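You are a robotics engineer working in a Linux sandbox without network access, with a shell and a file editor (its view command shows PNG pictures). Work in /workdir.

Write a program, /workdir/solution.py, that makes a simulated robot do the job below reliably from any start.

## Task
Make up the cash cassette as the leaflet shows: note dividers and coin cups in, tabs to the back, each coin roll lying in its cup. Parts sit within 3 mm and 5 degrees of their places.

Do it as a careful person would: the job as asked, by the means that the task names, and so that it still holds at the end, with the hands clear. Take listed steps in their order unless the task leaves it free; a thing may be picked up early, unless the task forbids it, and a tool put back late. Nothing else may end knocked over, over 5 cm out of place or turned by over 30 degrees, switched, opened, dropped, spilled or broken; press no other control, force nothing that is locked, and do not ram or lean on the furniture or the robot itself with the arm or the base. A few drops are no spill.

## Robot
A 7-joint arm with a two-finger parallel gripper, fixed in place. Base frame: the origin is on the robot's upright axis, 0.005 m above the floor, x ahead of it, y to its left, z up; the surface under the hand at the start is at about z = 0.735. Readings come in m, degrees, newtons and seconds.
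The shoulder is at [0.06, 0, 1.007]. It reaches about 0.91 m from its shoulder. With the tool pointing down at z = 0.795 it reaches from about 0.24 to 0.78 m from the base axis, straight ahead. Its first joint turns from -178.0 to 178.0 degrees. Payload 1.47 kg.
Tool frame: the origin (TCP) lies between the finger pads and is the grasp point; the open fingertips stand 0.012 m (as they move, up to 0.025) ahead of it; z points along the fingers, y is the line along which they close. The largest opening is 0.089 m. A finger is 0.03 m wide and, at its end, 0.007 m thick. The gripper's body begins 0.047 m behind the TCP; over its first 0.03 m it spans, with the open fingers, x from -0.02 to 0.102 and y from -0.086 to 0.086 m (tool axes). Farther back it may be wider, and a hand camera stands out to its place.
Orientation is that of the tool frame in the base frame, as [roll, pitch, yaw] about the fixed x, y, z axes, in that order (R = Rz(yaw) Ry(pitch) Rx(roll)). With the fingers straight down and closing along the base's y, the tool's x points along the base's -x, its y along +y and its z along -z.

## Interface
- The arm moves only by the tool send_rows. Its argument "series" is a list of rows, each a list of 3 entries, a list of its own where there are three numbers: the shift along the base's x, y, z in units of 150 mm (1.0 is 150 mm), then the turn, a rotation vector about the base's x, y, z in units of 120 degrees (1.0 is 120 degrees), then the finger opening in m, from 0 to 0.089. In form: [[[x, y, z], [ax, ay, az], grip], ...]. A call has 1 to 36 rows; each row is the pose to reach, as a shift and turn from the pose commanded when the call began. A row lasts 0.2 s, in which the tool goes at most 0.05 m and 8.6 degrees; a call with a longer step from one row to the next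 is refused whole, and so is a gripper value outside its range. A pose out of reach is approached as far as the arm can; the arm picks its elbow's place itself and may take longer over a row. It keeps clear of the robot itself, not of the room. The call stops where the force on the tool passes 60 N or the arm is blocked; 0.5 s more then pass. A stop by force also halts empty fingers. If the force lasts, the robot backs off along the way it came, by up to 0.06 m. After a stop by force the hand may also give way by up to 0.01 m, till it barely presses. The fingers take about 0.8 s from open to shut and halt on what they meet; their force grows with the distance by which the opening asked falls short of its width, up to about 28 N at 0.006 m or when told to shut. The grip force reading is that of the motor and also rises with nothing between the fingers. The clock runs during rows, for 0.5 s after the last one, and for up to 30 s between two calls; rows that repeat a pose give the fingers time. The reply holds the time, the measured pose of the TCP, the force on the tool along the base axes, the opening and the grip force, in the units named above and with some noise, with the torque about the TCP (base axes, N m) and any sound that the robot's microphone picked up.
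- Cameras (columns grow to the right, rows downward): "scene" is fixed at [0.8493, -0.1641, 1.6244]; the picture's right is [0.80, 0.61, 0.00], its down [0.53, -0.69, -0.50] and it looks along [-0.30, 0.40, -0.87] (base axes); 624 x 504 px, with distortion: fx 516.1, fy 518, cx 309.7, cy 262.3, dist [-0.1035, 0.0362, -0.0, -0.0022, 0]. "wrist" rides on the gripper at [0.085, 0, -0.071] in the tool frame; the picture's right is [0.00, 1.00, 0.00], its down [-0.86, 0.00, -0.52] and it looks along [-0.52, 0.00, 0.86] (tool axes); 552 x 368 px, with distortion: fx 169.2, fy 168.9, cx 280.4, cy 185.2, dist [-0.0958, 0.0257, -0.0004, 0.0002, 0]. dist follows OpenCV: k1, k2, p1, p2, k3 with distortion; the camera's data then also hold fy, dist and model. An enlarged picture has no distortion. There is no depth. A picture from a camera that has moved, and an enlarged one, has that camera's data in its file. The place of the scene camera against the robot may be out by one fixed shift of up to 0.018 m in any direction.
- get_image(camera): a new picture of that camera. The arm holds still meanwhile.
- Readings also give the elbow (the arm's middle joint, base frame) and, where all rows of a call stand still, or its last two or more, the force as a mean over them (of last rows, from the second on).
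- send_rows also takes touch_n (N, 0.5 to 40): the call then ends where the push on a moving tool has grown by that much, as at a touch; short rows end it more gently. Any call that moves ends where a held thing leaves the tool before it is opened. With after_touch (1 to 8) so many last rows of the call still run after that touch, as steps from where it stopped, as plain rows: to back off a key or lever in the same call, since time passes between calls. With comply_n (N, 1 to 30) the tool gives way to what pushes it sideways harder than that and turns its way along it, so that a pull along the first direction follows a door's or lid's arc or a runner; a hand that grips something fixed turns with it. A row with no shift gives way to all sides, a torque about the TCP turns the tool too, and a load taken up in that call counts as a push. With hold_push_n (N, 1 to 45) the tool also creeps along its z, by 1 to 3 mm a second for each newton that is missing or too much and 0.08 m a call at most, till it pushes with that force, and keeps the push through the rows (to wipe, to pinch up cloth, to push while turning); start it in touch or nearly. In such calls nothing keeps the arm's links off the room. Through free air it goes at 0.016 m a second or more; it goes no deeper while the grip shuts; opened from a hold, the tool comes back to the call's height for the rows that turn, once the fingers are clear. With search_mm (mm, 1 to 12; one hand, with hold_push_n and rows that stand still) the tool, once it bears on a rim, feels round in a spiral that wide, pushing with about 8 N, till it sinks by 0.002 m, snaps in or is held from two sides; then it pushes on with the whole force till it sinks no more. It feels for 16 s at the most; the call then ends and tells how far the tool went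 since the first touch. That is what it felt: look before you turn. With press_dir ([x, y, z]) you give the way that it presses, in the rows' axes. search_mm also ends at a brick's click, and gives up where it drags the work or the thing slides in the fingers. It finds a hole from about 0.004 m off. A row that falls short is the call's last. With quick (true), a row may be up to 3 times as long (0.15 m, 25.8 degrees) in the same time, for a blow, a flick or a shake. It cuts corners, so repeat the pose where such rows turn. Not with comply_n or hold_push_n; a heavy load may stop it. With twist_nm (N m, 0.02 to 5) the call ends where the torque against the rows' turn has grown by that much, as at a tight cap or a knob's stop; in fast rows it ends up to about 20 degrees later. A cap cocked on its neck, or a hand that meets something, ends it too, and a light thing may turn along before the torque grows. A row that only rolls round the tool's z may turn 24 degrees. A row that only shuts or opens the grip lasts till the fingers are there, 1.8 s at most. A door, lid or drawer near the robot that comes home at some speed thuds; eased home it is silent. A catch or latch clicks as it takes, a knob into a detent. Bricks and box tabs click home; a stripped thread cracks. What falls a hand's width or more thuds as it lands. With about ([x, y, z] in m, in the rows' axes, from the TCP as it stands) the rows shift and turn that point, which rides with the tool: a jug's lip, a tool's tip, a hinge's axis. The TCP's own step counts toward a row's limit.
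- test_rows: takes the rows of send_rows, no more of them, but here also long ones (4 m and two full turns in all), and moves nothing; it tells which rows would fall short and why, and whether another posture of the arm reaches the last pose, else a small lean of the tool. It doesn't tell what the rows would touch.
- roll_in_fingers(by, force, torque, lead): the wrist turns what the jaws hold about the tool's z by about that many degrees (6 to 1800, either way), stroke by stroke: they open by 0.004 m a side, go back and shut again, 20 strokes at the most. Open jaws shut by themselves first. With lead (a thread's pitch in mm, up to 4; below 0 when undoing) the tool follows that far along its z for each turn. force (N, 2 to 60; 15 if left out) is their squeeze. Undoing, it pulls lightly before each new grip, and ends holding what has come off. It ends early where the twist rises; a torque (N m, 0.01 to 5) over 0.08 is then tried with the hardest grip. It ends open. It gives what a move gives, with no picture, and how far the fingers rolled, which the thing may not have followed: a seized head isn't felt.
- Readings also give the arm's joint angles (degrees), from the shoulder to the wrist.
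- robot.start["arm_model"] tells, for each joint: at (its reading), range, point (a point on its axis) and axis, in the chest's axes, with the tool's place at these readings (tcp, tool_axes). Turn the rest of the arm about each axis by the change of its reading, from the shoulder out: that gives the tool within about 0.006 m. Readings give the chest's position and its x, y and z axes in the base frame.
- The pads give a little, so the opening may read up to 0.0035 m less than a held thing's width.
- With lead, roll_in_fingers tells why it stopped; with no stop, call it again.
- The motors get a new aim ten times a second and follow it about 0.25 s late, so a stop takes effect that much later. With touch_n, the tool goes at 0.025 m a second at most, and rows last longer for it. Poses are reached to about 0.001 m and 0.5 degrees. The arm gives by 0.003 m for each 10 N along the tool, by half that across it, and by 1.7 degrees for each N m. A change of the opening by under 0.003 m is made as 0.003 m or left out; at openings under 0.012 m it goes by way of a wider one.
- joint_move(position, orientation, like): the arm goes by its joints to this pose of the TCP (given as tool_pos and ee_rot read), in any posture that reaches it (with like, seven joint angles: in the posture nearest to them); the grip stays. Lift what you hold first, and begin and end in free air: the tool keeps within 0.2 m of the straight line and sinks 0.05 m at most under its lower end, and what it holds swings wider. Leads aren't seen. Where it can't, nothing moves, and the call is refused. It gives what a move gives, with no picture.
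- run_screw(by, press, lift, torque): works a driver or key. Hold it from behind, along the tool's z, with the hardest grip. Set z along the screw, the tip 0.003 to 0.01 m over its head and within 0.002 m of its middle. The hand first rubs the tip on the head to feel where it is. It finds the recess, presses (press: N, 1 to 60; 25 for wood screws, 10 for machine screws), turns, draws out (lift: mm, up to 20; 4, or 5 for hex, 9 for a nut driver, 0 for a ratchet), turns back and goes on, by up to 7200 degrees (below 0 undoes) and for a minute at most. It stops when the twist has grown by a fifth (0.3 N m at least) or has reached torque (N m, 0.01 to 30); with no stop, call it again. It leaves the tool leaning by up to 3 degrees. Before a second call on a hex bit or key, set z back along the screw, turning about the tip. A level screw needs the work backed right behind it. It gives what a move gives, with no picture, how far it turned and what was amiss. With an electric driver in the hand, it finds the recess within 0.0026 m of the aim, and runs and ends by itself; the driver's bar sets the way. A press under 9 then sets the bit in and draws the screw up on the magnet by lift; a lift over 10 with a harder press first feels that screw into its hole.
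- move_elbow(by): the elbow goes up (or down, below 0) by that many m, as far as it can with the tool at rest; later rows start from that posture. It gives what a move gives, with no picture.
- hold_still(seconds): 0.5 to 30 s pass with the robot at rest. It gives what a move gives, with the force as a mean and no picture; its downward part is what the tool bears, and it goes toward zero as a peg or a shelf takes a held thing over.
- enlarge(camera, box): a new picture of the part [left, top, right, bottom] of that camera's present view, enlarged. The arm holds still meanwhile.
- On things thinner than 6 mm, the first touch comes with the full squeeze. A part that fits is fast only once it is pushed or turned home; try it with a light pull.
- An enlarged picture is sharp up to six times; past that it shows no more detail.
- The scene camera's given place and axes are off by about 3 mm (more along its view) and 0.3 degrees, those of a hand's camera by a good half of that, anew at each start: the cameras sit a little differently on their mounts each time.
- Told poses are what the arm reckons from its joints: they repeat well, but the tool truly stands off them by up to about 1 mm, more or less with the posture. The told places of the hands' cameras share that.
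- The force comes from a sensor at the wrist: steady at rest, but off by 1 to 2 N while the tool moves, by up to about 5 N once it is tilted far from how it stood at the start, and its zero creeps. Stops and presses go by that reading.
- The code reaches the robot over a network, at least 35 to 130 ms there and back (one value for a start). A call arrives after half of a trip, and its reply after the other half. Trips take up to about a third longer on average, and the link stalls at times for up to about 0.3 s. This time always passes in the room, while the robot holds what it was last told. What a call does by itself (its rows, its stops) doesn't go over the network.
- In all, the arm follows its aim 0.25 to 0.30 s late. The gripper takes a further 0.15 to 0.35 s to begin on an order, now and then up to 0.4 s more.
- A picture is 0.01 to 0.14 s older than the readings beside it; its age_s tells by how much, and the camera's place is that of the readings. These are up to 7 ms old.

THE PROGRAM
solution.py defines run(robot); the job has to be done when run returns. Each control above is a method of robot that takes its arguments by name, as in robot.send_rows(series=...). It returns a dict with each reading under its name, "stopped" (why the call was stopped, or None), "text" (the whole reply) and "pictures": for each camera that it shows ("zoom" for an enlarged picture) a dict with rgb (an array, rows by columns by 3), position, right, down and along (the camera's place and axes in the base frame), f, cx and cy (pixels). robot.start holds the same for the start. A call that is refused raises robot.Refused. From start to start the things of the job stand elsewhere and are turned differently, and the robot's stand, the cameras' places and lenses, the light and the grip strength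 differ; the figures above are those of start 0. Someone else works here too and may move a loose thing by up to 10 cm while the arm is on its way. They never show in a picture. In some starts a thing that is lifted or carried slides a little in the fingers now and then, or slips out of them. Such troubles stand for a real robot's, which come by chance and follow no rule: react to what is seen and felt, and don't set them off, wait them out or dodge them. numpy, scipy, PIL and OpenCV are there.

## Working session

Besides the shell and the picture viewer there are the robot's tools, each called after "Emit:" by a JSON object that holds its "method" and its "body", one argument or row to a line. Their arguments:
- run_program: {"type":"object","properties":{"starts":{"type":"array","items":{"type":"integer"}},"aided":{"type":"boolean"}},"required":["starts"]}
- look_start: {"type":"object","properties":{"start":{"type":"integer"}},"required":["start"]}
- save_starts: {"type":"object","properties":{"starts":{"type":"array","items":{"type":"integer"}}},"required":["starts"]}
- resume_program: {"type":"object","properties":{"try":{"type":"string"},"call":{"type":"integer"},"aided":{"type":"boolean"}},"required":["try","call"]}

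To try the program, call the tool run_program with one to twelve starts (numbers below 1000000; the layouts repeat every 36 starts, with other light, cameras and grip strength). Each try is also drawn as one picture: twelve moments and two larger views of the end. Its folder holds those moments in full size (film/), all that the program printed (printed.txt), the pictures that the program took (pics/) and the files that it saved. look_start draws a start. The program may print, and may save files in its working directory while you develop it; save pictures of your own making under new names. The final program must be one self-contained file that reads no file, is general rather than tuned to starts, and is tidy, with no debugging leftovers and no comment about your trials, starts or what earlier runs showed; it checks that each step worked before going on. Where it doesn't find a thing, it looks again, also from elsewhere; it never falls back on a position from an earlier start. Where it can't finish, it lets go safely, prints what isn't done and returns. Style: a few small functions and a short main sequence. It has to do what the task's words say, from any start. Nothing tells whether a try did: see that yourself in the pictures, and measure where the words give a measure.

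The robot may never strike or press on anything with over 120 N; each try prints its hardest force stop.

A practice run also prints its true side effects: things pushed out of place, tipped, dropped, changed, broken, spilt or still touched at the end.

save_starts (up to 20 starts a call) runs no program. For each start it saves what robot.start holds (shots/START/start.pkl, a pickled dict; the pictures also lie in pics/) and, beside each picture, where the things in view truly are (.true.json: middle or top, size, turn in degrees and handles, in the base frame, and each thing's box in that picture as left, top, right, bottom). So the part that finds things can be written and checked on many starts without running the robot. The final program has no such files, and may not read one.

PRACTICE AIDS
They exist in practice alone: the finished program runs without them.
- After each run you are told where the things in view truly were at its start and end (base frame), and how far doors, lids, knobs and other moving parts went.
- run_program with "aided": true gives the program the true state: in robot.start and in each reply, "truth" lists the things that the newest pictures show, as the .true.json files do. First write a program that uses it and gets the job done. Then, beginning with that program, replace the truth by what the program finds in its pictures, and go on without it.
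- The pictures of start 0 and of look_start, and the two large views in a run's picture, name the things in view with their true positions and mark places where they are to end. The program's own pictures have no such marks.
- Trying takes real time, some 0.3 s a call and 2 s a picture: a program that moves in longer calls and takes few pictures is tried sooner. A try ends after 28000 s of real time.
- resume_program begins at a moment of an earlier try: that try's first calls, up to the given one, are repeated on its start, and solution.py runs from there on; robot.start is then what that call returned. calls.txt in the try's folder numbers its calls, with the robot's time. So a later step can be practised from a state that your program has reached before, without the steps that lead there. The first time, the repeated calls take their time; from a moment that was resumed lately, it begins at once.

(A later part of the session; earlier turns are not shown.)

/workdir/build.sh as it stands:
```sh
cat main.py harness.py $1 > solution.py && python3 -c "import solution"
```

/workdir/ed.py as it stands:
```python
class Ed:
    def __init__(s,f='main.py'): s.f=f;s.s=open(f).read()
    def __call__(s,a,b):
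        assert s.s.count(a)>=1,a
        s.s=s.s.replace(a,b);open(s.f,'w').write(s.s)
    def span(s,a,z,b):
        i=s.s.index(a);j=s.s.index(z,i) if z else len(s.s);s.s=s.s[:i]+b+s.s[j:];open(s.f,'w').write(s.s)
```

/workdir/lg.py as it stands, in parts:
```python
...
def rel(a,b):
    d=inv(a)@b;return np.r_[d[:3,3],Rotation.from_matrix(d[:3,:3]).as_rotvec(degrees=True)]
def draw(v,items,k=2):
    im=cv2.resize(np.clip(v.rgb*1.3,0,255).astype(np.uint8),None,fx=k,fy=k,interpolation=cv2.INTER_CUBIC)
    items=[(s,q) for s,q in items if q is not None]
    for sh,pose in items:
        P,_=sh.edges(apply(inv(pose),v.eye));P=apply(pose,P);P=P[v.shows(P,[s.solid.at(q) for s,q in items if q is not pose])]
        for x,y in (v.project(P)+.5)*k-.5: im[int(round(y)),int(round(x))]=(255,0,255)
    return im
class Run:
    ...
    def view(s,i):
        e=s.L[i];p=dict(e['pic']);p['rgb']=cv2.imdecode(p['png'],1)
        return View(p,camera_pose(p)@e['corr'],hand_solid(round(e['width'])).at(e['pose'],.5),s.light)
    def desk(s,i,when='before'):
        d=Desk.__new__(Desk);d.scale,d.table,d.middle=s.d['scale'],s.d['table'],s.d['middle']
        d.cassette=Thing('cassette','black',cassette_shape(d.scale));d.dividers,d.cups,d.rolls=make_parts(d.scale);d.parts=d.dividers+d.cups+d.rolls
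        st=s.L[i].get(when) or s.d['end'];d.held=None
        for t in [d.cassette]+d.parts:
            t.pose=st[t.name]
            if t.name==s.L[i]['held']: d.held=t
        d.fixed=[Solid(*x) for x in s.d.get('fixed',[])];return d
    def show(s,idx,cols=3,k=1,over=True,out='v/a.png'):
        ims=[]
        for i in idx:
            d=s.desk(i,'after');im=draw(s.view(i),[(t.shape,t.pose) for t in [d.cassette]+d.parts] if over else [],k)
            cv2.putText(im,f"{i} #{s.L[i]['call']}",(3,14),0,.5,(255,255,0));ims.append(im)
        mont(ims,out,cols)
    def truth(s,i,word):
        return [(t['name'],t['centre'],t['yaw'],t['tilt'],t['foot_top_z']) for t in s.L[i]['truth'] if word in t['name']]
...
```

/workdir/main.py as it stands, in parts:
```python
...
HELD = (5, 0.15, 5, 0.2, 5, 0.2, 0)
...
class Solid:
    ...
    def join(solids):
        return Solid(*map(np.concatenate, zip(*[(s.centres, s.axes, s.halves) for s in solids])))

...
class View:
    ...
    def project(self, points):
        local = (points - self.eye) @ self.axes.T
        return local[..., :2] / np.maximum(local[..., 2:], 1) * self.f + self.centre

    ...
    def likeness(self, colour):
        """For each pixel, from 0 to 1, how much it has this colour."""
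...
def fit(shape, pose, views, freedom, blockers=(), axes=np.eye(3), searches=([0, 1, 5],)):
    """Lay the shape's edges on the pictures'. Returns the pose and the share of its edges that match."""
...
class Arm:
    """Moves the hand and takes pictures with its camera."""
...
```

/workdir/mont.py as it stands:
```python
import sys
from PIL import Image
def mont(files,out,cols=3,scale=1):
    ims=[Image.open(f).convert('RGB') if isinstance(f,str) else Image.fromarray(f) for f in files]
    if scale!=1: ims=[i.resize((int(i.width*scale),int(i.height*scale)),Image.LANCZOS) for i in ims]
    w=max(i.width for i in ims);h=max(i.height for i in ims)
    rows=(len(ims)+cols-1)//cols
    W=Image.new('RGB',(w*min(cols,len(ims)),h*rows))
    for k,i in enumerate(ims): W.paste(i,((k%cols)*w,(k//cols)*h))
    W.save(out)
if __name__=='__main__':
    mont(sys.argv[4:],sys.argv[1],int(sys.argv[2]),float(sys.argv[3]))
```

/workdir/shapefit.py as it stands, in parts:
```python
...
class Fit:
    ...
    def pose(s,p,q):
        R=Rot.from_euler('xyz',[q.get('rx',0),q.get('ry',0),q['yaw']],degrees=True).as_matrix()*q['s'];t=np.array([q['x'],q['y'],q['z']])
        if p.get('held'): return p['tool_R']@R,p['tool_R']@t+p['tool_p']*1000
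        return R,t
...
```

Emit:
{"method": "run_program", "body": {
  "starts": [38,41,43,44,45,46,47,48],
  "aided": true
}}

```text
start 38: the program ran to its end; ended at 286 s after 183 calls; force stops 0; side effects: none; picture: runs/009_start38/film.png
truly, at the start (base frame, m): cash cassette middle [0.517, 0.468, 0.766], turned -34.0 degrees; two euro coin cup middle [0.318, 0.662, 0.762], turned -41.0 degrees; two euro coin roll middle [0.403, 0.335, 0.751], turned -34.0 degrees; one euro coin cup middle [0.659, 0.206, 0.762], turned -42.0 degrees; one euro coin roll middle [0.483, 0.191, 0.749], turned -40.0 degrees; fifty cent coin cup middle [0.815, 0.317, 0.762], turned -39.0 degrees; fifty cent coin roll middle [0.232, 0.422, 0.75], turned -42.0 degrees; twenty cent coin cup middle [0.095, 0.528, 0.762], turned -52.0 degrees; twenty cent coin roll middle [0.477, 0.281, 0.749], turned -40.0 degrees; ten cent coin cup middle [0.175, 0.686, 0.762], turned -57.0 degrees; ten cent coin roll middle [0.568, 0.209, 0.748], turned -49.0 degrees; five cent coin cup middle [0.228, 0.548, 0.762], turned -29.0 degrees; five cent coin roll middle [0.337, 0.353, 0.748], turned -26.0 degrees; two cent coin cup middle [0.737, 0.326, 0.762], turned -33.0 degrees; two cent coin roll middle [0.42, 0.285, 0.747], turned -33.0 degrees; one cent coin cup middle [0.721, 0.167, 0.762], turned -35.0 degrees
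truly, at the end (base frame, m): cash cassette middle [0.517, 0.468, 0.766], turned -34.0 degrees; two euro coin cup middle [0.345, 0.541, 0.768], turned -34.0 degrees; two euro coin roll middle [0.403, 0.335, 0.751], turned -34.0 degrees; one euro coin cup middle [0.388, 0.51, 0.768], turned -34.0 degrees; one euro coin roll middle [0.483, 0.191, 0.749], turned -40.0 degrees; fifty cent coin cup middle [0.431, 0.482, 0.768], turned -34.0 degrees; fifty cent coin roll middle [0.232, 0.422, 0.75], turned -42.0 degrees; twenty cent coin cup middle [0.48, 0.446, 0.784], turned 146.0 degrees; twenty cent coin roll middle [0.477, 0.281, 0.749], turned -40.0 degrees; ten cent coin cup middle [0.175, 0.686, 0.762], turned -57.0 degrees; ten cent coin roll middle [0.568, 0.209, 0.748], turned -49.0 degrees; five cent coin cup middle [0.228, 0.548, 0.762], turned -29.0 degrees; five cent coin roll middle [0.337, 0.353, 0.748], turned -26.0 degrees; two cent coin cup middle [0.737, 0.326, 0.762], turned -33.0 degrees; two cent coin roll middle [0.42, 0.285, 0.747], turned -33.0 degrees; one cent coin cup middle [0.721, 0.167, 0.762], turned -35.0 degrees

start 41: the program ran to its end; ended at 190 s after 112 calls; force stops 0; side effects: none; picture: runs/009_start41/film.png
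truly, at the start (base frame, m): cash cassette middle [0.612, 0.371, 0.764], turned -48.0 degrees; two euro coin cup middle [0.453, 0.574, 0.76], turned -37.0 degrees; two euro coin roll middle [0.409, 0.208, 0.75], turned -53.0 degrees; one euro coin cup middle [0.707, 0.071, 0.76], turned -34.0 degrees; one euro coin roll middle [0.613, 0.144, 0.749], turned -63.0 degrees; fifty cent coin cup middle [0.853, 0.111, 0.76], turned -56.0 degrees; fifty cent coin roll middle [0.353, 0.38, 0.749], turned -41.0 degrees; twenty cent coin cup middle [0.233, 0.49, 0.76], turned -71.0 degrees; twenty cent coin roll middle [0.549, 0.168, 0.748], turned -49.0 degrees; ten cent coin cup middle [0.352, 0.607, 0.76], turned -59.0 degrees; ten cent coin roll middle [0.591, 0.023, 0.747], turned -16.0 degrees; five cent coin cup middle [0.33, 0.44, 0.76], turned -55.0 degrees; five cent coin roll middle [0.468, 0.273, 0.748], turned -59.0 degrees; two cent coin cup middle [0.797, 0.184, 0.76], turned -23.0 degrees; two cent coin roll middle [0.533, 0.238, 0.747], turned -50.0 degrees; one cent coin cup middle [0.761, -0.004, 0.76], turned -45.0 degrees
truly, at the end (base frame, m): cash cassette middle [0.614, 0.371, 0.764], turned -47.0 degrees; two euro coin cup middle [0.478, 0.471, 0.766], turned -47.0 degrees; two euro coin roll middle [0.409, 0.208, 0.75], turned -53.0 degrees; one euro coin cup middle [0.511, 0.436, 0.766], turned -47.0 degrees; one euro coin roll middle [0.613, 0.144, 0.749], turned -63.0 degrees; fifty cent coin cup middle [0.853, 0.111, 0.76], turned -56.0 degrees; fifty cent coin roll middle [0.353, 0.38, 0.749], turned -41.0 degrees; twenty cent coin cup middle [0.233, 0.49, 0.76], turned -71.0 degrees; twenty cent coin roll middle [0.549, 0.168, 0.748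], turned -49.0 degrees; ten cent coin cup middle [0.352, 0.607, 0.76], turned -59.0 degrees; ten cent coin roll middle [0.591, 0.023, 0.747], turned -16.0 degrees; five cent coin cup middle [0.33, 0.44, 0.76], turned -55.0 degrees; five cent coin roll middle [0.468, 0.273, 0.748], turned -59.0 degrees; two cent coin cup middle [0.797, 0.184, 0.76], turned -23.0 degrees; two cent coin roll middle [0.533, 0.238, 0.747], turned -50.0 degrees; one cent coin cup middle [0.761, -0.004, 0.76], turned -45.0 degrees

start 43: the program ran to its end; ended at 194 s after 123 calls; force stops 0; side effects: none; picture: runs/009_start43/film.png
truly, at the start (base frame, m): cash cassette middle [0.48, 0.482, 0.777], turned -33.0 degrees; two euro coin cup middle [0.277, 0.665, 0.773], turned -29.0 degrees; two euro coin roll middle [0.362, 0.338, 0.761], turned -37.0 degrees; one euro coin cup middle [0.649, 0.251, 0.773], turned -36.0 degrees; one euro coin roll middle [0.49, 0.228, 0.76], turned -49.0 degrees; fifty cent coin cup middle [0.812, 0.358, 0.773], turned -27.0 degrees; fifty cent coin roll middle [0.2, 0.427, 0.76], turned -33.0 degrees; twenty cent coin cup middle [0.086, 0.548, 0.773], turned -45.0 degrees; twenty cent coin roll middle [0.444, 0.27, 0.759], turned -42.0 degrees; ten cent coin cup middle [0.227, 0.722, 0.773], turned -37.0 degrees; ten cent coin roll middle [0.537, 0.183, 0.758], turned -32.0 degrees; five cent coin cup middle [0.201, 0.552, 0.773], turned -31.0 degrees; five cent coin roll middle [0.318, 0.37, 0.759], turned -39.0 degrees; two cent coin cup middle [0.723, 0.361, 0.773], turned -32.0 degrees; two cent coin roll middle [0.397, 0.299, 0.757], turned -29.0 degrees; one cent coin cup middle [0.715, 0.188, 0.773], turned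 -36.0 degrees
truly, at the end (base frame, m): cash cassette middle [0.48, 0.482, 0.777], turned -33.0 degrees; two euro coin cup middle [0.289, 0.679, 0.773], turned -27.0 degrees; two euro coin roll middle [0.362, 0.338, 0.761], turned -37.0 degrees; one euro coin cup middle [0.649, 0.251, 0.773], turned -36.0 degrees; one euro coin roll middle [0.49, 0.228, 0.76], turned -49.0 degrees; fifty cent coin cup middle [0.812, 0.358, 0.773], turned -27.0 degrees; fifty cent coin roll middle [0.2, 0.427, 0.76], turned -33.0 degrees; twenty cent coin cup middle [0.086, 0.548, 0.773], turned -45.0 degrees; twenty cent coin roll middle [0.444, 0.27, 0.759], turned -42.0 degrees; ten cent coin cup middle [0.222, 0.726, 0.773], turned -41.0 degrees; ten cent coin roll middle [0.537, 0.183, 0.758], turned -32.0 degrees; five cent coin cup middle [0.201, 0.552, 0.773], turned -31.0 degrees; five cent coin roll middle [0.318, 0.37, 0.759], turned -39.0 degrees; two cent coin cup middle [0.723, 0.361, 0.773], turned -32.0 degrees; two cent coin roll middle [0.397, 0.299, 0.757], turned -29.0 degrees; one cent coin cup middle [0.715, 0.188, 0.773], turned -36.0 degrees

start 44: the program ran to its end; ended at 404 s after 249 calls; force stops 0; side effects: none; picture: runs/009_start44/film.png
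truly, at the start (base frame, m): cash cassette middle [0.626, 0.281, 0.77], turned -52.0 degrees; two euro coin cup middle [0.507, 0.525, 0.766], turned -63.0 degrees; two euro coin roll middle [0.481, 0.223, 0.756], turned -74.0 degrees; one euro coin cup middle [0.67, -0.009, 0.766], turned -58.0 degrees; one euro coin roll middle [0.55, 0.043, 0.755], turned -35.0 degrees; fifty cent coin cup middle [0.859, 0.013, 0.766], turned -52.0 degrees; fifty cent coin roll middle [0.329, 0.329, 0.755], turned -61.0 degrees; twenty cent coin cup middle [0.299, 0.511, 0.766], turned -81.0 degrees; twenty cent coin roll middle [0.542, 0.113, 0.754], turned -55.0 degrees; ten cent coin cup middle [0.448, 0.633, 0.766], turned -83.0 degrees; ten cent coin roll middle [0.581, -0.004, 0.753], turned -61.0 degrees; five cent coin cup middle [0.319, 0.396, 0.766], turned -58.0 degrees; five cent coin roll middle [0.406, 0.229, 0.754], turned -53.0 degrees; two cent coin cup middle [0.838, 0.09, 0.766], turned -68.0 degrees; two cent coin roll middle [0.476, 0.13, 0.752], turned -57.0 degrees; one cent coin cup middle [0.68, -0.113, 0.766], turned -41.0 degrees
truly, at the end (base frame, m): cash cassette middle [0.626, 0.281, 0.77], turned -52.0 degrees; two euro coin cup middle [0.493, 0.397, 0.772], turned -52.0 degrees; two euro coin roll middle [0.481, 0.223, 0.756], turned -74.0 degrees; one euro coin cup middle [0.522, 0.358, 0.772], turned -52.0 degrees; one euro coin roll middle [0.55, 0.043, 0.755], turned -35.0 degrees; fifty cent coin cup middle [0.553, 0.319, 0.772], turned -52.0 degrees; fifty cent coin roll middle [0.329, 0.329, 0.755], turned -61.0 degrees; twenty cent coin cup middle [0.584, 0.28, 0.772], turned 128.0 degrees; twenty cent coin roll middle [0.542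, 0.113, 0.754], turned -55.0 degrees; ten cent coin cup middle [0.624, 0.228, 0.789], turned -58.0 degrees; ten cent coin roll middle [0.581, -0.004, 0.753], turned -61.0 degrees; five cent coin cup middle [0.319, 0.396, 0.766], turned -58.0 degrees; five cent coin roll middle [0.406, 0.229, 0.754], turned -53.0 degrees; two cent coin cup middle [0.838, 0.09, 0.766], turned -68.0 degrees; two cent coin roll middle [0.476, 0.13, 0.752], turned -57.0 degrees; one cent coin cup middle [0.68, -0.113, 0.766], turned -41.0 degrees

start 45: the program ran to its end; ended at 417 s after 246 calls; force stops 0; side effects: none; picture: runs/009_start45/film.png
truly, at the start (base frame, m): cash cassette middle [0.553, 0.389, 0.777], turned -43.0 degrees; two euro coin cup middle [0.376, 0.6, 0.773], turned -38.0 degrees; two euro coin roll middle [0.415, 0.288, 0.761], turned -60.0 degrees; one euro coin cup middle [0.625, 0.071, 0.773], turned -35.0 degrees; one euro coin roll middle [0.508, 0.146, 0.76], turned -42.0 degrees; fifty cent coin cup middle [0.862, 0.215, 0.773], turned -43.0 degrees; fifty cent coin roll middle [0.275, 0.402, 0.76], turned -41.0 degrees; twenty cent coin cup middle [0.187, 0.553, 0.773], turned -46.0 degrees; twenty cent coin roll middle [0.474, 0.193, 0.759], turned -49.0 degrees; ten cent coin cup middle [0.316, 0.705, 0.773], turned -26.0 degrees; ten cent coin roll middle [0.579, 0.113, 0.758], turned -39.0 degrees; five cent coin cup middle [0.224, 0.468, 0.773], turned -61.0 degrees; five cent coin roll middle [0.363, 0.335, 0.759], turned -38.0 degrees; two cent coin cup middle [0.772, 0.216, 0.773], turned -41.0 degrees; two cent coin roll middle [0.433, 0.228, 0.757], turned -46.0 degrees; one cent coin cup middle [0.728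, 0.057, 0.773], turned -55.0 degrees
truly, at the end (base frame, m): cash cassette middle [0.554, 0.389, 0.777], turned -43.0 degrees; two euro coin cup middle [0.389, 0.492, 0.779], turned -43.0 degrees; two euro coin roll middle [0.415, 0.288, 0.761], turned -60.0 degrees; one euro coin cup middle [0.429, 0.455, 0.779], turned -43.0 degrees; one euro coin roll middle [0.508, 0.146, 0.76], turned -42.0 degrees; fifty cent coin cup middle [0.469, 0.418, 0.779], turned -43.0 degrees; fifty cent coin roll middle [0.275, 0.402, 0.76], turned -41.0 degrees; twenty cent coin cup middle [0.509, 0.381, 0.779], turned 137.0 degrees; twenty cent coin roll middle [0.474, 0.193, 0.759], turned -49.0 degrees; ten cent coin cup middle [0.548, 0.344, 0.779], turned -43.0 degrees; ten cent coin roll middle [0.579, 0.113, 0.758], turned -39.0 degrees; five cent coin cup middle [0.587, 0.307, 0.779], turned -43.0 degrees; five cent coin roll middle [0.363, 0.335, 0.759], turned -38.0 degrees; two cent coin cup middle [0.627, 0.27, 0.785], turned -43.0 degrees; two cent coin roll middle [0.433, 0.228, 0.757], turned -46.0 degrees; one cent coin cup middle [0.728, 0.057, 0.773], turned -55.0 degrees

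start 46: the program ran to its end; ended at 203 s after 132 calls; force stops 0; side effects: none; picture: runs/009_start46/film.png
truly, at the start (base frame, m): cash cassette middle [0.497, 0.454, 0.776], turned -36.0 degrees; two euro coin cup middle [0.293, 0.646, 0.772], turned -40.0 degrees; two euro coin roll middle [0.372, 0.344, 0.76], turned -35.0 degrees; one euro coin cup middle [0.65, 0.205, 0.772], turned -38.0 degrees; one euro coin roll middle [0.495, 0.182, 0.759], turned -34.0 degrees; fifty cent coin cup middle [0.809, 0.28, 0.772], turned -33.0 degrees; fifty cent coin roll middle [0.228, 0.412, 0.759], turned -35.0 degrees; twenty cent coin cup middle [0.114, 0.558, 0.772], turned -9.0 degrees; twenty cent coin roll middle [0.463, 0.241, 0.758], turned -34.0 degrees; ten cent coin cup middle [0.232, 0.736, 0.772], turned -48.0 degrees; ten cent coin roll middle [0.547, 0.175, 0.757], turned -32.0 degrees; five cent coin cup middle [0.212, 0.529, 0.772], turned -36.0 degrees; five cent coin roll middle [0.319, 0.374, 0.758], turned -30.0 degrees; two cent coin cup middle [0.741, 0.317, 0.772], turned -32.0 degrees; two cent coin roll middle [0.414, 0.299, 0.756], turned -56.0 degrees; one cent coin cup middle [0.686, 0.114, 0.772], turned -30.0 degrees
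truly, at the end (base frame, m): cash cassette middle [0.497, 0.454, 0.776], turned -36.0 degrees; two euro coin cup middle [0.284, 0.565, 0.795], turned -36.0 degrees; two euro coin roll middle [0.372, 0.344, 0.76], turned -35.0 degrees; one euro coin cup middle [0.65, 0.205, 0.772], turned -38.0 degrees; one euro coin roll middle [0.495, 0.182, 0.759], turned -34.0 degrees; fifty cent coin cup middle [0.809, 0.28, 0.772], turned -33.0 degrees; fifty cent coin roll middle [0.228, 0.412, 0.759], turned -35.0 degrees; twenty cent coin cup middle [0.114, 0.558, 0.772], turned -9.0 degrees; twenty cent coin roll middle [0.463, 0.241, 0.758], turned -34.0 degrees; ten cent coin cup middle [0.232, 0.736, 0.772], turned -48.0 degrees; ten cent coin roll middle [0.547, 0.175, 0.757], turned -32.0 degrees; five cent coin cup middle [0.207, 0.532, 0.772], turned -30.0 degrees; five cent coin roll middle [0.319, 0.374, 0.758], turned -30.0 degrees; two cent coin cup middle [0.741, 0.317, 0.772], turned -32.0 degrees; two cent coin roll middle [0.414, 0.299, 0.756], turned -56.0 degrees; one cent coin cup middle [0.686, 0.114, 0.772], turned -30.0 degrees

start 47: the program ran to its end; ended at 256 s after 149 calls; force stops 0; side effects: none; picture: runs/009_start47/film.png
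truly, at the start (base frame, m): cash cassette middle [0.631, 0.247, 0.767], turned -55.0 degrees; two euro coin cup middle [0.512, 0.491, 0.763], turned -50.0 degrees; two euro coin roll middle [0.466, 0.17, 0.752], turned -43.0 degrees; one euro coin cup middle [0.626, -0.073, 0.763], turned -59.0 degrees; one euro coin roll middle [0.586, 0.036, 0.75], turned -42.0 degrees; fifty cent coin cup middle [0.921, 0.015, 0.763], turned -78.0 degrees; fifty cent coin roll middle [0.365, 0.308, 0.751], turned -50.0 degrees; twenty cent coin cup middle [0.322, 0.456, 0.763], turned -46.0 degrees; twenty cent coin roll middle [0.52, 0.07, 0.75], turned -66.0 degrees; ten cent coin cup middle [0.481, 0.6, 0.763], turned -37.0 degrees; ten cent coin roll middle [0.565, -0.044, 0.749], turned -55.0 degrees; five cent coin cup middle [0.382, 0.404, 0.763], turned -57.0 degrees; five cent coin roll middle [0.412, 0.206, 0.749], turned -47.0 degrees; two cent coin cup middle [0.789, 0.033, 0.763], turned -51.0 degrees; two cent coin roll middle [0.478, 0.107, 0.748], turned -52.0 degrees; one cent coin cup middle [0.753, -0.095, 0.763], turned -68.0 degrees
truly, at the end (base frame, m): cash cassette middle [0.631, 0.247, 0.767], turned -55.0 degrees; two euro coin cup middle [0.493, 0.379, 0.77], turned -55.0 degrees; two euro coin roll middle [0.466, 0.17, 0.752], turned -43.0 degrees; one euro coin cup middle [0.523, 0.336, 0.77], turned -55.0 degrees; one euro coin roll middle [0.586, 0.036, 0.75], turned -42.0 degrees; fifty cent coin cup middle [0.554, 0.292, 0.77], turned -55.0 degrees; fifty cent coin roll middle [0.365, 0.308, 0.751], turned -50.0 degrees; twenty cent coin cup middle [0.585, 0.248, 0.77], turned 125.0 degrees; twenty cent coin roll middle [0.52, 0.07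, 0.75], turned -66.0 degrees; ten cent coin cup middle [0.616, 0.204, 0.77], turned -55.0 degrees; ten cent coin roll middle [0.565, -0.044, 0.749], turned -55.0 degrees; five cent coin cup middle [0.382, 0.404, 0.763], turned -57.0 degrees; five cent coin roll middle [0.412, 0.206, 0.749], turned -47.0 degrees; two cent coin cup middle [0.789, 0.033, 0.763], turned -51.0 degrees; two cent coin roll middle [0.478, 0.107, 0.748], turned -52.0 degrees; one cent coin cup middle [0.753, -0.095, 0.763], turned -68.0 degrees

start 48: the program ran to its end; ended at 262 s after 154 calls; force stops 0; side effects: none; picture: runs/009_start48/film.png
truly, at the start (base frame, m): cash cassette middle [0.649, 0.222, 0.767], turned -64.0 degrees; two euro coin cup middle [0.56, 0.489, 0.763], turned -43.0 degrees; two euro coin roll middle [0.435, 0.122, 0.752], turned -70.0 degrees; one euro coin cup middle [0.639, -0.099, 0.763], turned -59.0 degrees; one euro coin roll middle [0.532, -0.027, 0.751], turned -23.0 degrees; fifty cent coin cup middle [0.868, -0.045, 0.763], turned -45.0 degrees; fifty cent coin roll middle [0.364, 0.277, 0.751], turned -51.0 degrees; twenty cent coin cup middle [0.324, 0.455, 0.763], turned -76.0 degrees; twenty cent coin roll middle [0.526, 0.039, 0.75], turned -61.0 degrees; ten cent coin cup middle [0.493, 0.576, 0.763], turned -44.0 degrees; ten cent coin roll middle [0.579, -0.069, 0.749], turned -65.0 degrees; five cent coin cup middle [0.372, 0.378, 0.763], turned -73.0 degrees; five cent coin roll middle [0.408, 0.192, 0.75], turned -61.0 degrees; two cent coin cup middle [0.811, 0.01, 0.763], turned -56.0 degrees; two cent coin roll middle [0.496, 0.091, 0.748], turned -41.0 degrees; one cent coin cup middle [0.706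, -0.142, 0.763], turned -49.0 degrees
truly, at the end (base frame, m): cash cassette middle [0.649, 0.222, 0.767], turned -64.0 degrees; two euro coin cup middle [0.541, 0.368, 0.769], turned -64.0 degrees; two euro coin roll middle [0.435, 0.122, 0.752], turned -70.0 degrees; one euro coin cup middle [0.563, 0.322, 0.769], turned -65.0 degrees; one euro coin roll middle [0.532, -0.027, 0.751], turned -23.0 degrees; fifty cent coin cup middle [0.868, -0.045, 0.763], turned -45.0 degrees; fifty cent coin roll middle [0.364, 0.277, 0.751], turned -51.0 degrees; twenty cent coin cup middle [0.324, 0.455, 0.763], turned -76.0 degrees; twenty cent coin roll middle [0.526, 0.039, 0.75], turned -61.0 degrees; ten cent coin cup middle [0.493, 0.576, 0.763], turned -44.0 degrees; ten cent coin roll middle [0.579, -0.069, 0.749], turned -65.0 degrees; five cent coin cup middle [0.372, 0.378, 0.763], turned -73.0 degrees; five cent coin roll middle [0.408, 0.192, 0.75], turned -61.0 degrees; two cent coin cup middle [0.811, 0.01, 0.763], turned -56.0 degrees; two cent coin roll middle [0.496, 0.091, 0.748], turned -41.0 degrees; one cent coin cup middle [0.706, -0.142, 0.763], turned -49.0 degrees
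```

```bash
cd /workdir
cat > sm.py <<'EOF'
import sys,glob,re
for f in sorted(glob.glob(f'runs/{sys.argv[1]}*/printed.txt')):
    print('#####',f[5:-12]);part='';ev=[];pic=0
    for l in open(f):
        l=l.strip()
        if l.startswith('=='): part=l[3:].rsplit(' ',1)[0].strip();ev=[]
        elif ' PIC ' in l: pic=l.split()[2]
        elif l.startswith('TEXT'): ev.append(f'[{call}]'+('SLIP' if 'left the tool' in l else re.sub(r'.*\(row \d+: ','',l)[:34]))
        elif l.startswith('#'):
            call=l.split()[0]
            if 'stopped' in l and 'left the' not in l: ev.append(f'[{call}]'+('touch' if 'as was asked' in l else l[l.index('stopped'):][:50]))
        elif 'LOST' in l: ev.append(f'p{pic} lost '+l[6:l.index('[')-1].replace(part,'it'))
        elif l.startswith('held'):
            v=[float(x) for x in re.findall(r'-?\d+\.\d*',l)]
            if v[0]<.6 or max(map(abs,v[1:]))>2.5: ev.append(f'p{pic} '+re.sub(' +',' ',l))
        elif l.startswith('RESULT'):
            if ev or 'True' not in l: print(' ',re.sub(' +',' ',l[7:]),'|','; '.join(ev)[:int(sys.argv[2]) if len(sys.argv)>2 else 400])
            ev=[]
        elif part and l.startswith(part+':'): ev.append(l[len(part)+2:][:26].upper())
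        elif l.startswith(('CRASH','Not done','END','FINAL','The cassette')) or l.startswith('DESK') and '[]' not in l: print(' ',l[:150],*ev);ev=[]
EOF
python3 sm.py 009 260 | grep -v "Not done\|END"
```

```text
##### 009_start38
  note divider 2 False None | p12 held 0.90 [-0. -0.2 4. 0.2 -0. -0. ]; [#35]touch; [#39]touch; [#43]touch; [#47]touch; IT DOES NOT GO IN; IT IS NOT IN SIGHT; IT IS NOT IN SIGHT
  2 euro cup True [-0.3 0.3 0.1 0.1 0.1 -0. ] | p26 held 0.89 [ 0. 0.1 -3.2 0.4 -0. -0.1]
  20 cent cup False [ 2.2 -7.5 -6.1 -0.2 -0.3 -178.6] | [#129]touch; p39 held 0.91 [ 0. -2.7 0.2 0.5 -0. 0.1]; [#133]touch; [#137]touch; p41 held 0.86 [ 0. 3. -0. 0.8 -0.1 -0. ]; [#141]touch; IT DOES NOT GO IN; p46 lost it 0.41; SOMETHING HAS BEEN MOVED; IT IS NOT BETWEEN THE FING
##### 009_start41
  50 cent cup False [424.2 29.8 -6.7 0.7 0.5 171.5] | IT IS NOT BETWEEN THE FING; IT IS NOT BETWEEN THE FING; IT IS NOT BETWEEN THE FING
##### 009_start43
  note divider 3 True [ 0.3 -2.8 0.7 -0.2 -0.3 0.1] | p16 held 0.89 [-0.1 -1.8 2.7 -3.6 0.2 0.1]; [#48]touch; [#52]touch; [#56]touch; [#60]touch; IT DOES NOT GO IN; p26 held 0.72 [-0. -5.3 6.3 -5.7 0.1 -0. ]
  2 euro cup False None | [#92]SLIP; THE ARM DID NOT GET WHERE ; IT IS NOT BETWEEN THE FING; p36 lost it 0.35; SOMETHING HAS BEEN MOVED
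##### 009_start44
  note divider 3 False None | p20 held 0.91 [-0. -1.8 -1.5 -4.5 0.1 -0. ]; [#61]touch; [#65]touch; [#69]touch; [#73]touch; IT DOES NOT GO IN; p28 lost it 0.22; SOMETHING HAS BEEN MOVED; p33 lost it 0.29; SOMETHING HAS BEEN MOVED
  20 cent cup True [-0.7 -0.1 0. 0. -0.1 0.1] | p52 held 0.87 [ 0.1 -2.8 0.3 -0.2 -0.1 -0. ]; p52 lost note divider 3 0.42; [#164]touch; p53 held 0.87 [ 0. 2.8 0.1 0.6 -0. -0. ]; [#168]touch; [#172]touch
  10 cent cup False [ 1.4 8. -5.6 -0.1 -0. -8.9] | p61 lost it 0.00; SOMETHING HAS BEEN MOVED; [#212]touch; [#216]touch; [#220]touch; [#224]touch; IT DOES NOT GO IN; p76 lost note divider 3 0.44; SOMETHING HAS BEEN MOVED
##### 009_start45
  note divider 3 False None | p16 held 0.92 [-0.1 -3.4 1.8 -5.3 0.2 0.1]; [#48]touch; [#52]touch; [#56]touch; [#60]touch; IT DOES NOT GO IN; p24 lost it 0.16; SOMETHING HAS BEEN MOVED; p29 lost it 0.07; SOMETHING HAS BEEN MOVED
  10 cent cup True [-0.6 -0.3 0. 0. -0. 0.4] | p52 lost note divider 3 0.27
  5 cent cup True [-0.7 0.2 0.2 -0.1 0.1 0.3] | p60 lost note divider 3 0.13; p60 lost 50 cent cup 0.44
  2 cent cup False [-21.4 199.4 -7.1 -0.2 -0. -96.4] | [#210]touch; [#214]touch; [#218]touch; [#222]touch; IT DOES NOT GO IN; THERE IS NO ROOM TO GRASP ; THERE IS NO ROOM TO GRASP 
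##### 009_start46
  note divider 2 False None | p13 lost it 0.28; IT IS NOT IN SIGHT; IT IS NOT IN SIGHT
  note divider 3 False None | p20 held 0.91 [0. 2.2 1.8 4.9 0. 0. ]; [#60]touch; [#64]touch; [#68]touch; [#72]touch; IT DOES NOT GO IN; IT IS NOT IN SIGHT; IT IS NOT IN SIGHT
  2 euro cup False None | p30 lost 50 cent roll 0.00; [#96]touch; [#100]touch; [#104]touch; [#108]touch; IT DOES NOT GO IN; IT IS NOT IN SIGHT; IT IS NOT IN SIGHT
##### 009_start47
  DESK 1.04900755017968 738.1831967085193 [-0.7  2.2 -3.2] [37.  35.  36.5] 0.19083636 missing ['5 cent cup']
  20 cent cup True [-0.2 -0.2 -0.3 -0.1 -0.1 -0.1] | [#116]touch
  5 cent cup False None | IT IS NOT IN SIGHT; IT IS NOT IN SIGHT; IT IS NOT IN SIGHT
##### 009_start48
  DESK 0.9996962598476816 737.2242012974021 [ 1.2  0.5 -0.6] [41.3 42.3 44.2] 0.21611077 missing ['5 cent roll']
  note divider 2 False None | [#44]SLIP; THE ARM DID NOT GET WHERE ; IT IS NOT IN SIGHT; IT IS NOT IN SIGHT
  note divider 3 False None | p22 held 0.93 [ 0. 2.6 -2.2 5.2 -0.1 0. ]; [#69]touch; [#73]touch; [#77]touch; [#81]touch; IT DOES NOT GO IN; IT IS NOT IN SIGHT; IT IS NOT IN SIGHT
  2 euro cup True [-0.1 0.1 -1. 0. -0.2 0.3] | [#107]touch
  50 cent cup False [412.9 119.2 -9.1 -0.3 -0.4 19.3] | [#131]touch; THE FINGERS MET SOMETHING ; [#138]touch; THE FINGERS MET SOMETHING ; [#143]touch; THE FINGERS MET SOMETHING 
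```

```bash
cd /workdir && python3 - <<'EOF'
from lg import *
ims=[]
for n,I in (('009_start45',(15,16)),('009_start38',(12,)),('009_start46',(12,13,32)),('009_start47',(2,)),('009_start48',(2,)),('009_start44',(2,))):
    r=Run(n)
    for i in I:
        r.show([i],out='v/t.png');from PIL import Image;ims.append(np.array(Image.open('v/t.png')))
mont(ims,'v/a.png',3)
EOF
```

```text
(no output)
```

View /workdir/v/a.png

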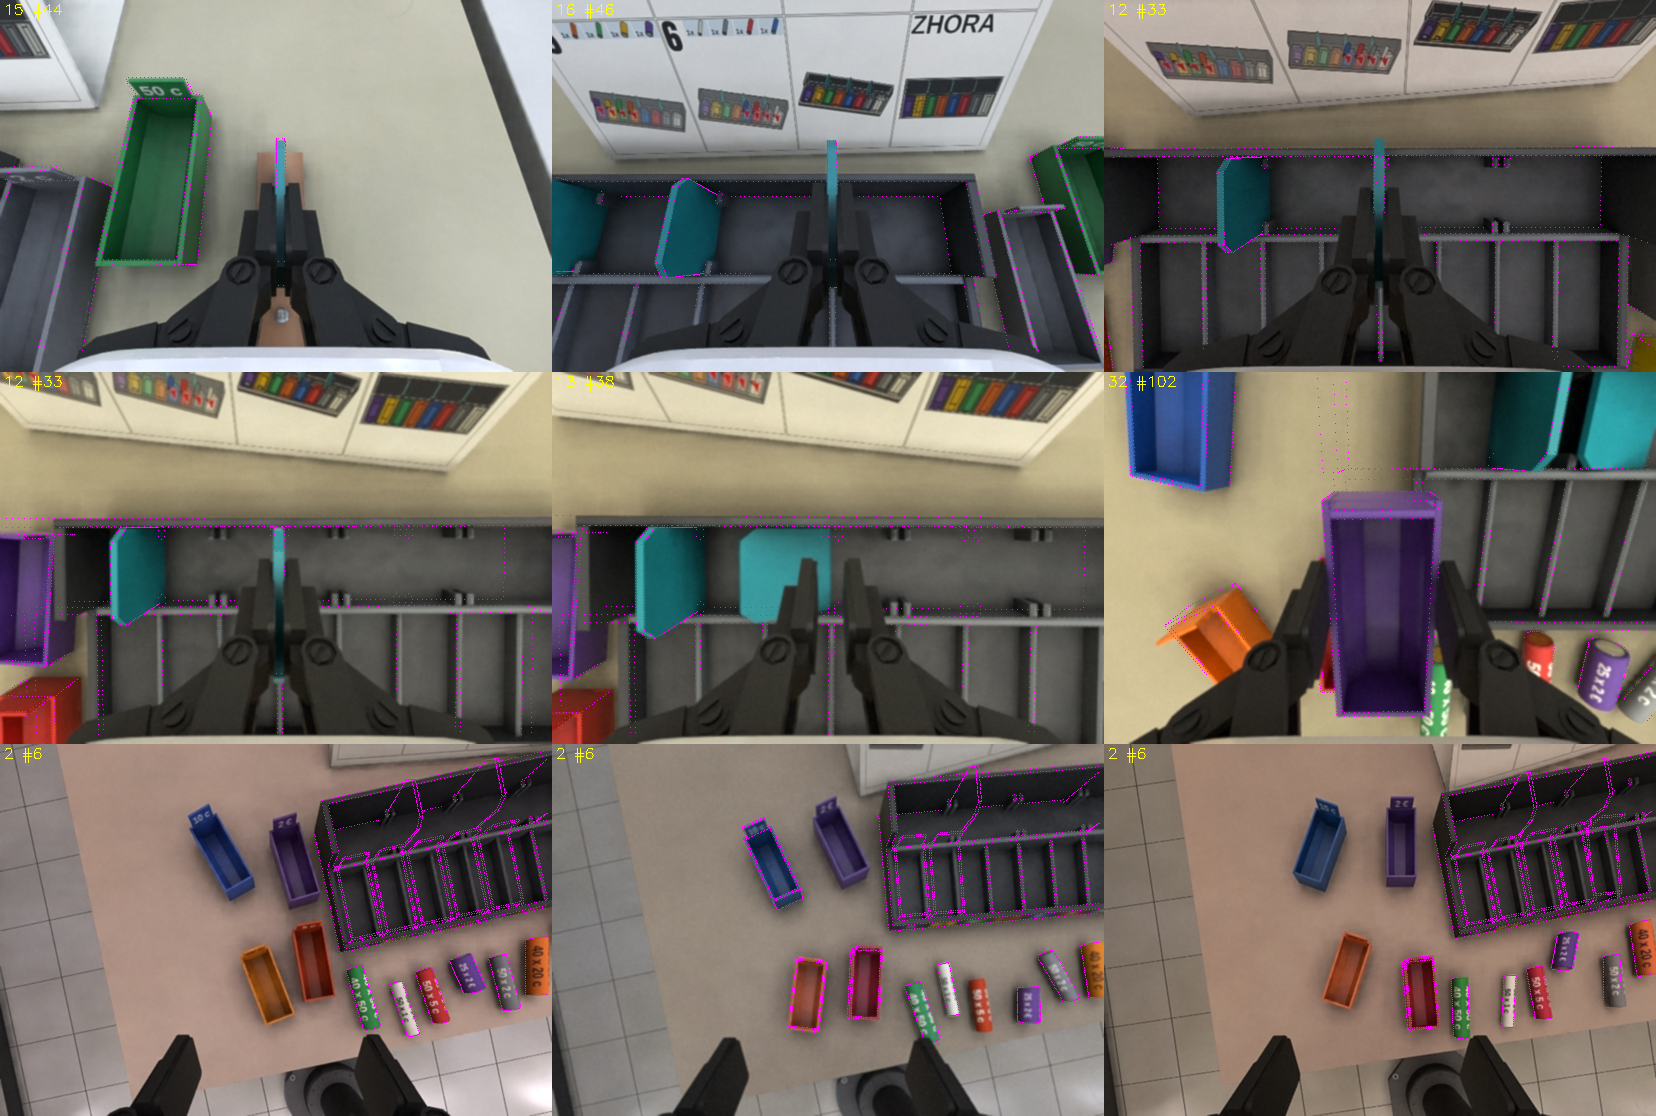

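```bash
cd /workdir && sed -n '/==  20 cent cup/,/RESULT/p' runs/009_start45/printed.txt | grep -v " q=" | cut -c1-150; python3 - <<'EOF'
from lg import *
r=Run('009_start45');d=r.desk(6);c=d.cups[3];ims=[]
def crop(v,pose,items,w=70,k=4):
    x,y=v.project(pose[:3,3]).astype(int);im=np.pad(draw(v,items,k),((w*k,w*k),(w*k,w*k),(0,0)))
    return im[y*k:(y+2*w)*k,x*k:(x+2*w)*k]
for i in (0,2,3): ims.append(crop(r.view(i),c.pose,[],48))
I=[i for i,e in enumerate(r.L) if e['held']==c.name]
ims.append(draw(r.view(I[0]),[(c.shape,r.L[I[0]]['after'][c.name])],1)[:,84:468])
mont(ims,'v/a.png',4)
EOF
```

```text
==  20 cent cup 231.8
  PLAN 20 cent cup at [-381.3 -131.8   13.2] tcp [  0.  -55.4  28.5] z [-0.0, -0.0, -1.0] w 3.2 open 15.2 drop 2.5 cost 4.6
  #141 PIC 46 pose-aim [-0.2 -0.2 -0.2  0.   0.2 -0. ]
      track cassette 0.95 [ 0.5  0.2 -0.1 -0.1 -0.1 -0.3] 
      track 20 cent cup 0.85 [-1.3 -1.1  1.2 -0.   0.1 -0.2] 
  #145 PIC 47 pose-aim [ 0.3  0.3 -0.5  0.1  0.2  0.2]
  #148 PIC 48 pose-aim [ 0.2 -0.2  0.3 -0.   0.  -0.1]
      held 0.91 [-0.5 -0.   0.9 -0.   0.6  0. ]
      track 2 cent roll 0.80 [ 3.1 -1.6 -1.   0.1  0.   7.8] 
      track 1 cent roll 0.98 [-0.6  2.6 -0.5 -0.   0.  -0.4] 
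  #153 PIC 49 pose-aim [ 0.6 -0.7  0.5  0.2  0.  -0.1]
      track cassette 0.89 [-0.3 -1.  -0.3  0.   0.1  0.3] 
      track note divider 1 0.91 [ 2.1 -2.1 -0.2 -0.2  0.1  0.3] 
      track 20 cent cup 0.84 [ 0.6 -0.6  0.1 -0.1  0.1  0.1] 
RESULT 20 cent cup True [ 0.4  0.1  0.4 -0.1  0.1  0.1]
```

View /workdir/v/a.png

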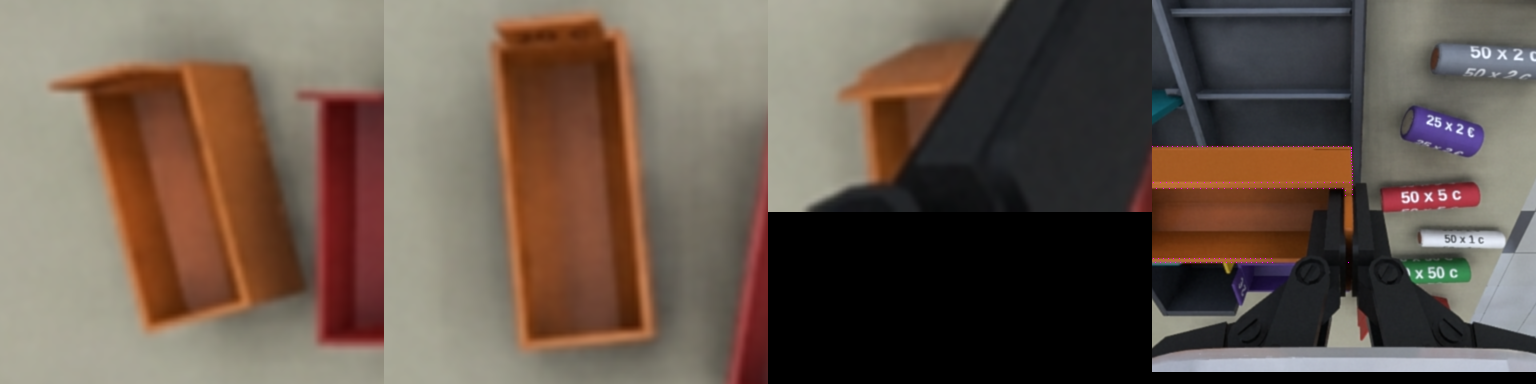

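```bash
cd /workdir && for f in runs/009_start43 runs/009_start48; do grep -B4 "stopped.*left the tool" $f/printed.txt | grep " q=" | sed 's/M=.*g=/g=/; s/q=\[[^]]*\]//' | cut -c1-150; done; python3 - <<'EOF'
from lg import *
ims=[]
for n,call,name,word in (('009_start43',92,'2 euro cup','two euro coin cup'),('009_start48',44,'note divider 2','divider')):
    r=Run(n);i=[k for k,e in enumerate(r.L) if e['call']>call][0];print(r.truth(i-1,word),r.truth(i,word),r.truth(i+3,word))
    P=r.L[i-1]['before'][name]
    for j in ((i-1,i,i+1,i+5) if 'cup' in name else (i-1,i+1,i+2,i+3)): ims.append(draw(r.view(j),[],1))
mont(ims,'v/a.png',4,.8)
EOF
```

```text
  #88 send_rows n=2  t=141.2 p=[254.1 671.4 871. ] F=[0.7, -0.3, 0.2] g=14.7  
  #89 send_rows n=17 T t=145.2 p=[253.7 671.6 790.6] F=[0.3, -0.6, 0.1] g=14.7  
  #90 send_rows n=1  t=146.6 p=[253.8 671.6 790.7] F=[0.3, -0.4, 0.1] g=3.2  
  #92 send_rows n=7  t=148.6 p=[276.1 577.  866.5] F=[0.4, -0.2, 0.4] g=0.0  stopped in row 6: the held thing left the tool; the commanded pose is now
  #40 send_rows n=2  t=73.8 p=[ 820.3 -167.   861.9] F=[-0.3, 0.4, -0.6] g=20.0  
  #41 send_rows n=11 T t=77.5 p=[ 820.2 -168.1  811. ] F=[-0.4, 0.2, -0.8] g=20.0  
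  #42 send_rows n=1  t=78.9 p=[ 820.2 -168.1  810.8] F=[-0.5, 0.2, -0.6] g=4.0  
  #44 send_rows n=15  t=80.8 p=[ 805.9 -117.1  876.7] F=[-0.2, 0.3, -0.6] g=0.0  stopped in row 5: the held thing left the tool; the commanded pose is
[('two euro coin cup', [0.277, 0.665, 0.773], -29.0, 0, [0.747, 0.799])] [('two euro coin cup', [0.264, 0.666, 0.773], -30.0, 0, [0.747, 0.799])] [('two euro coin cup', [0.264, 0.666, 0.773], -30.0, 0, [0.747, 0.799])]
[] [] []
```

View /workdir/v/a.png

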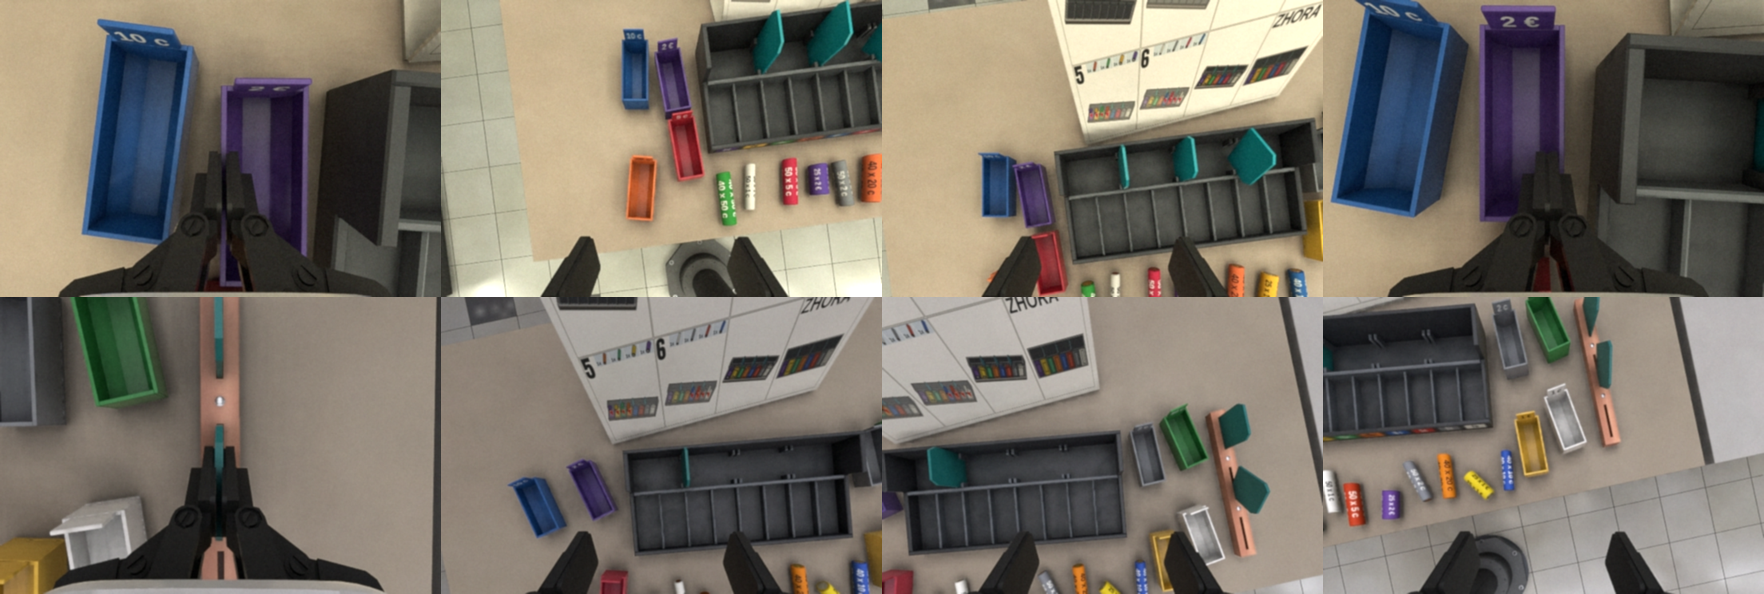

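```bash
cd /workdir && sed -n '/==  2 euro cup/,/RESULT/p' runs/009_start43/printed.txt | grep "PLAN\|g=0\|g=1\.\|track 2 euro cup" | sed 's/M=.*g=/g=/; s/q=\[[^]]*\]//' | cut -c1-130; cat > slide.py <<'EOF'
from lg import *
for f in sorted(glob.glob(f'runs/{sys.argv[1]}*')):
    r=Run(f[5:]);out=[]
    for i,e in enumerate(r.L):
        if e['held'] and not r.L[i-1]['held']:
            d=r.desk(i);p=d.held;h0=inv(r.L[i-1]['pose'])@r.L[i-1]['before'][p.name];H=[]
            for j in (i-1,i):
                v=r.view(j);T=r.L[j]['pose']
                if 'divider' in p.name:
                    x=int(v.project(T[:3,3])[0]+.5);c=v.likeness('teal')[:,x-2:x+3].mean(1);H.append(np.argmax(c>.5))
                else: H.append(inv(T)@fit(p.shape,T@h0,[v],HELD,axes=T[:3,:3],searches=([0,2,4],)*2)[0])
            if 'divider' in p.name: out.append(f'd{H[1]-H[0]}')
            else:
                x=rel(H[0],H[1]);out.append('.' if abs(x).max()<.7 else f'{p.name}{x}')
    print(f[5:],*out)
EOF
python3 slide.py 009
```

```text
  PLAN 2 euro cup at [-268.7   41.5   16. ] tcp [-23.   -4.8  28.8] z [0.0, 0.5, -0.87] w 3.2 open 15.2 drop 5.5 cost 1.3
      track 2 euro cup 0.92 [-0.9 -0.2 -0.4 -0.1  0.1 -0.1] 
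  #92 send_rows n=7  t=148.6 p=[276.1 577.  866.5] F=[0.4, -0.2, 0.4] g=0.0  stopped in row 6: the held thing left the tool; the c
  PLAN 2 euro cup at [-280.    35.5   16.1] tcp [ 23.  -17.6  28.8] z [0.0, 0.5, -0.87] w 3.2 open 19.2 drop 0.5 cost 0.7
      track 2 euro cup 0.93 [-0.8  0.  -0.  -0.1 -0.2 -0.1] 
  #108 send_rows n=1  t=175.9 p=[276.5 640.3 794.2] F=[1.2, -1.0, 4.3] g=0.0  
  PLAN 2 euro cup at [-280.8   35.5   16.1] tcp [ 23.  -17.6  28.8] z [0.0, 0.5, -0.87] w 3.2 open 19.2 drop 0.5 cost 0.7
      track 2 euro cup 0.35 [ 1.3 -3.4 -0.  -0.  -0.1  2.7] LOST
009_start38 d157 d139 d0 2 euro cup[-0.  -0.1 -3.8 -0.  -0.  -0. ] . . .
009_start41 d164 d163 d0 . .
009_start43 d157 d160 d-2 d1
009_start44 d157 d160 d0 d0 . . . . .
009_start45 d153 d154 d0 . . . . . . .
009_start46 d156 d156 d-1 .
009_start47 d156 d154 d-1 . . . . .
009_start48 d162 d-1 . .
```

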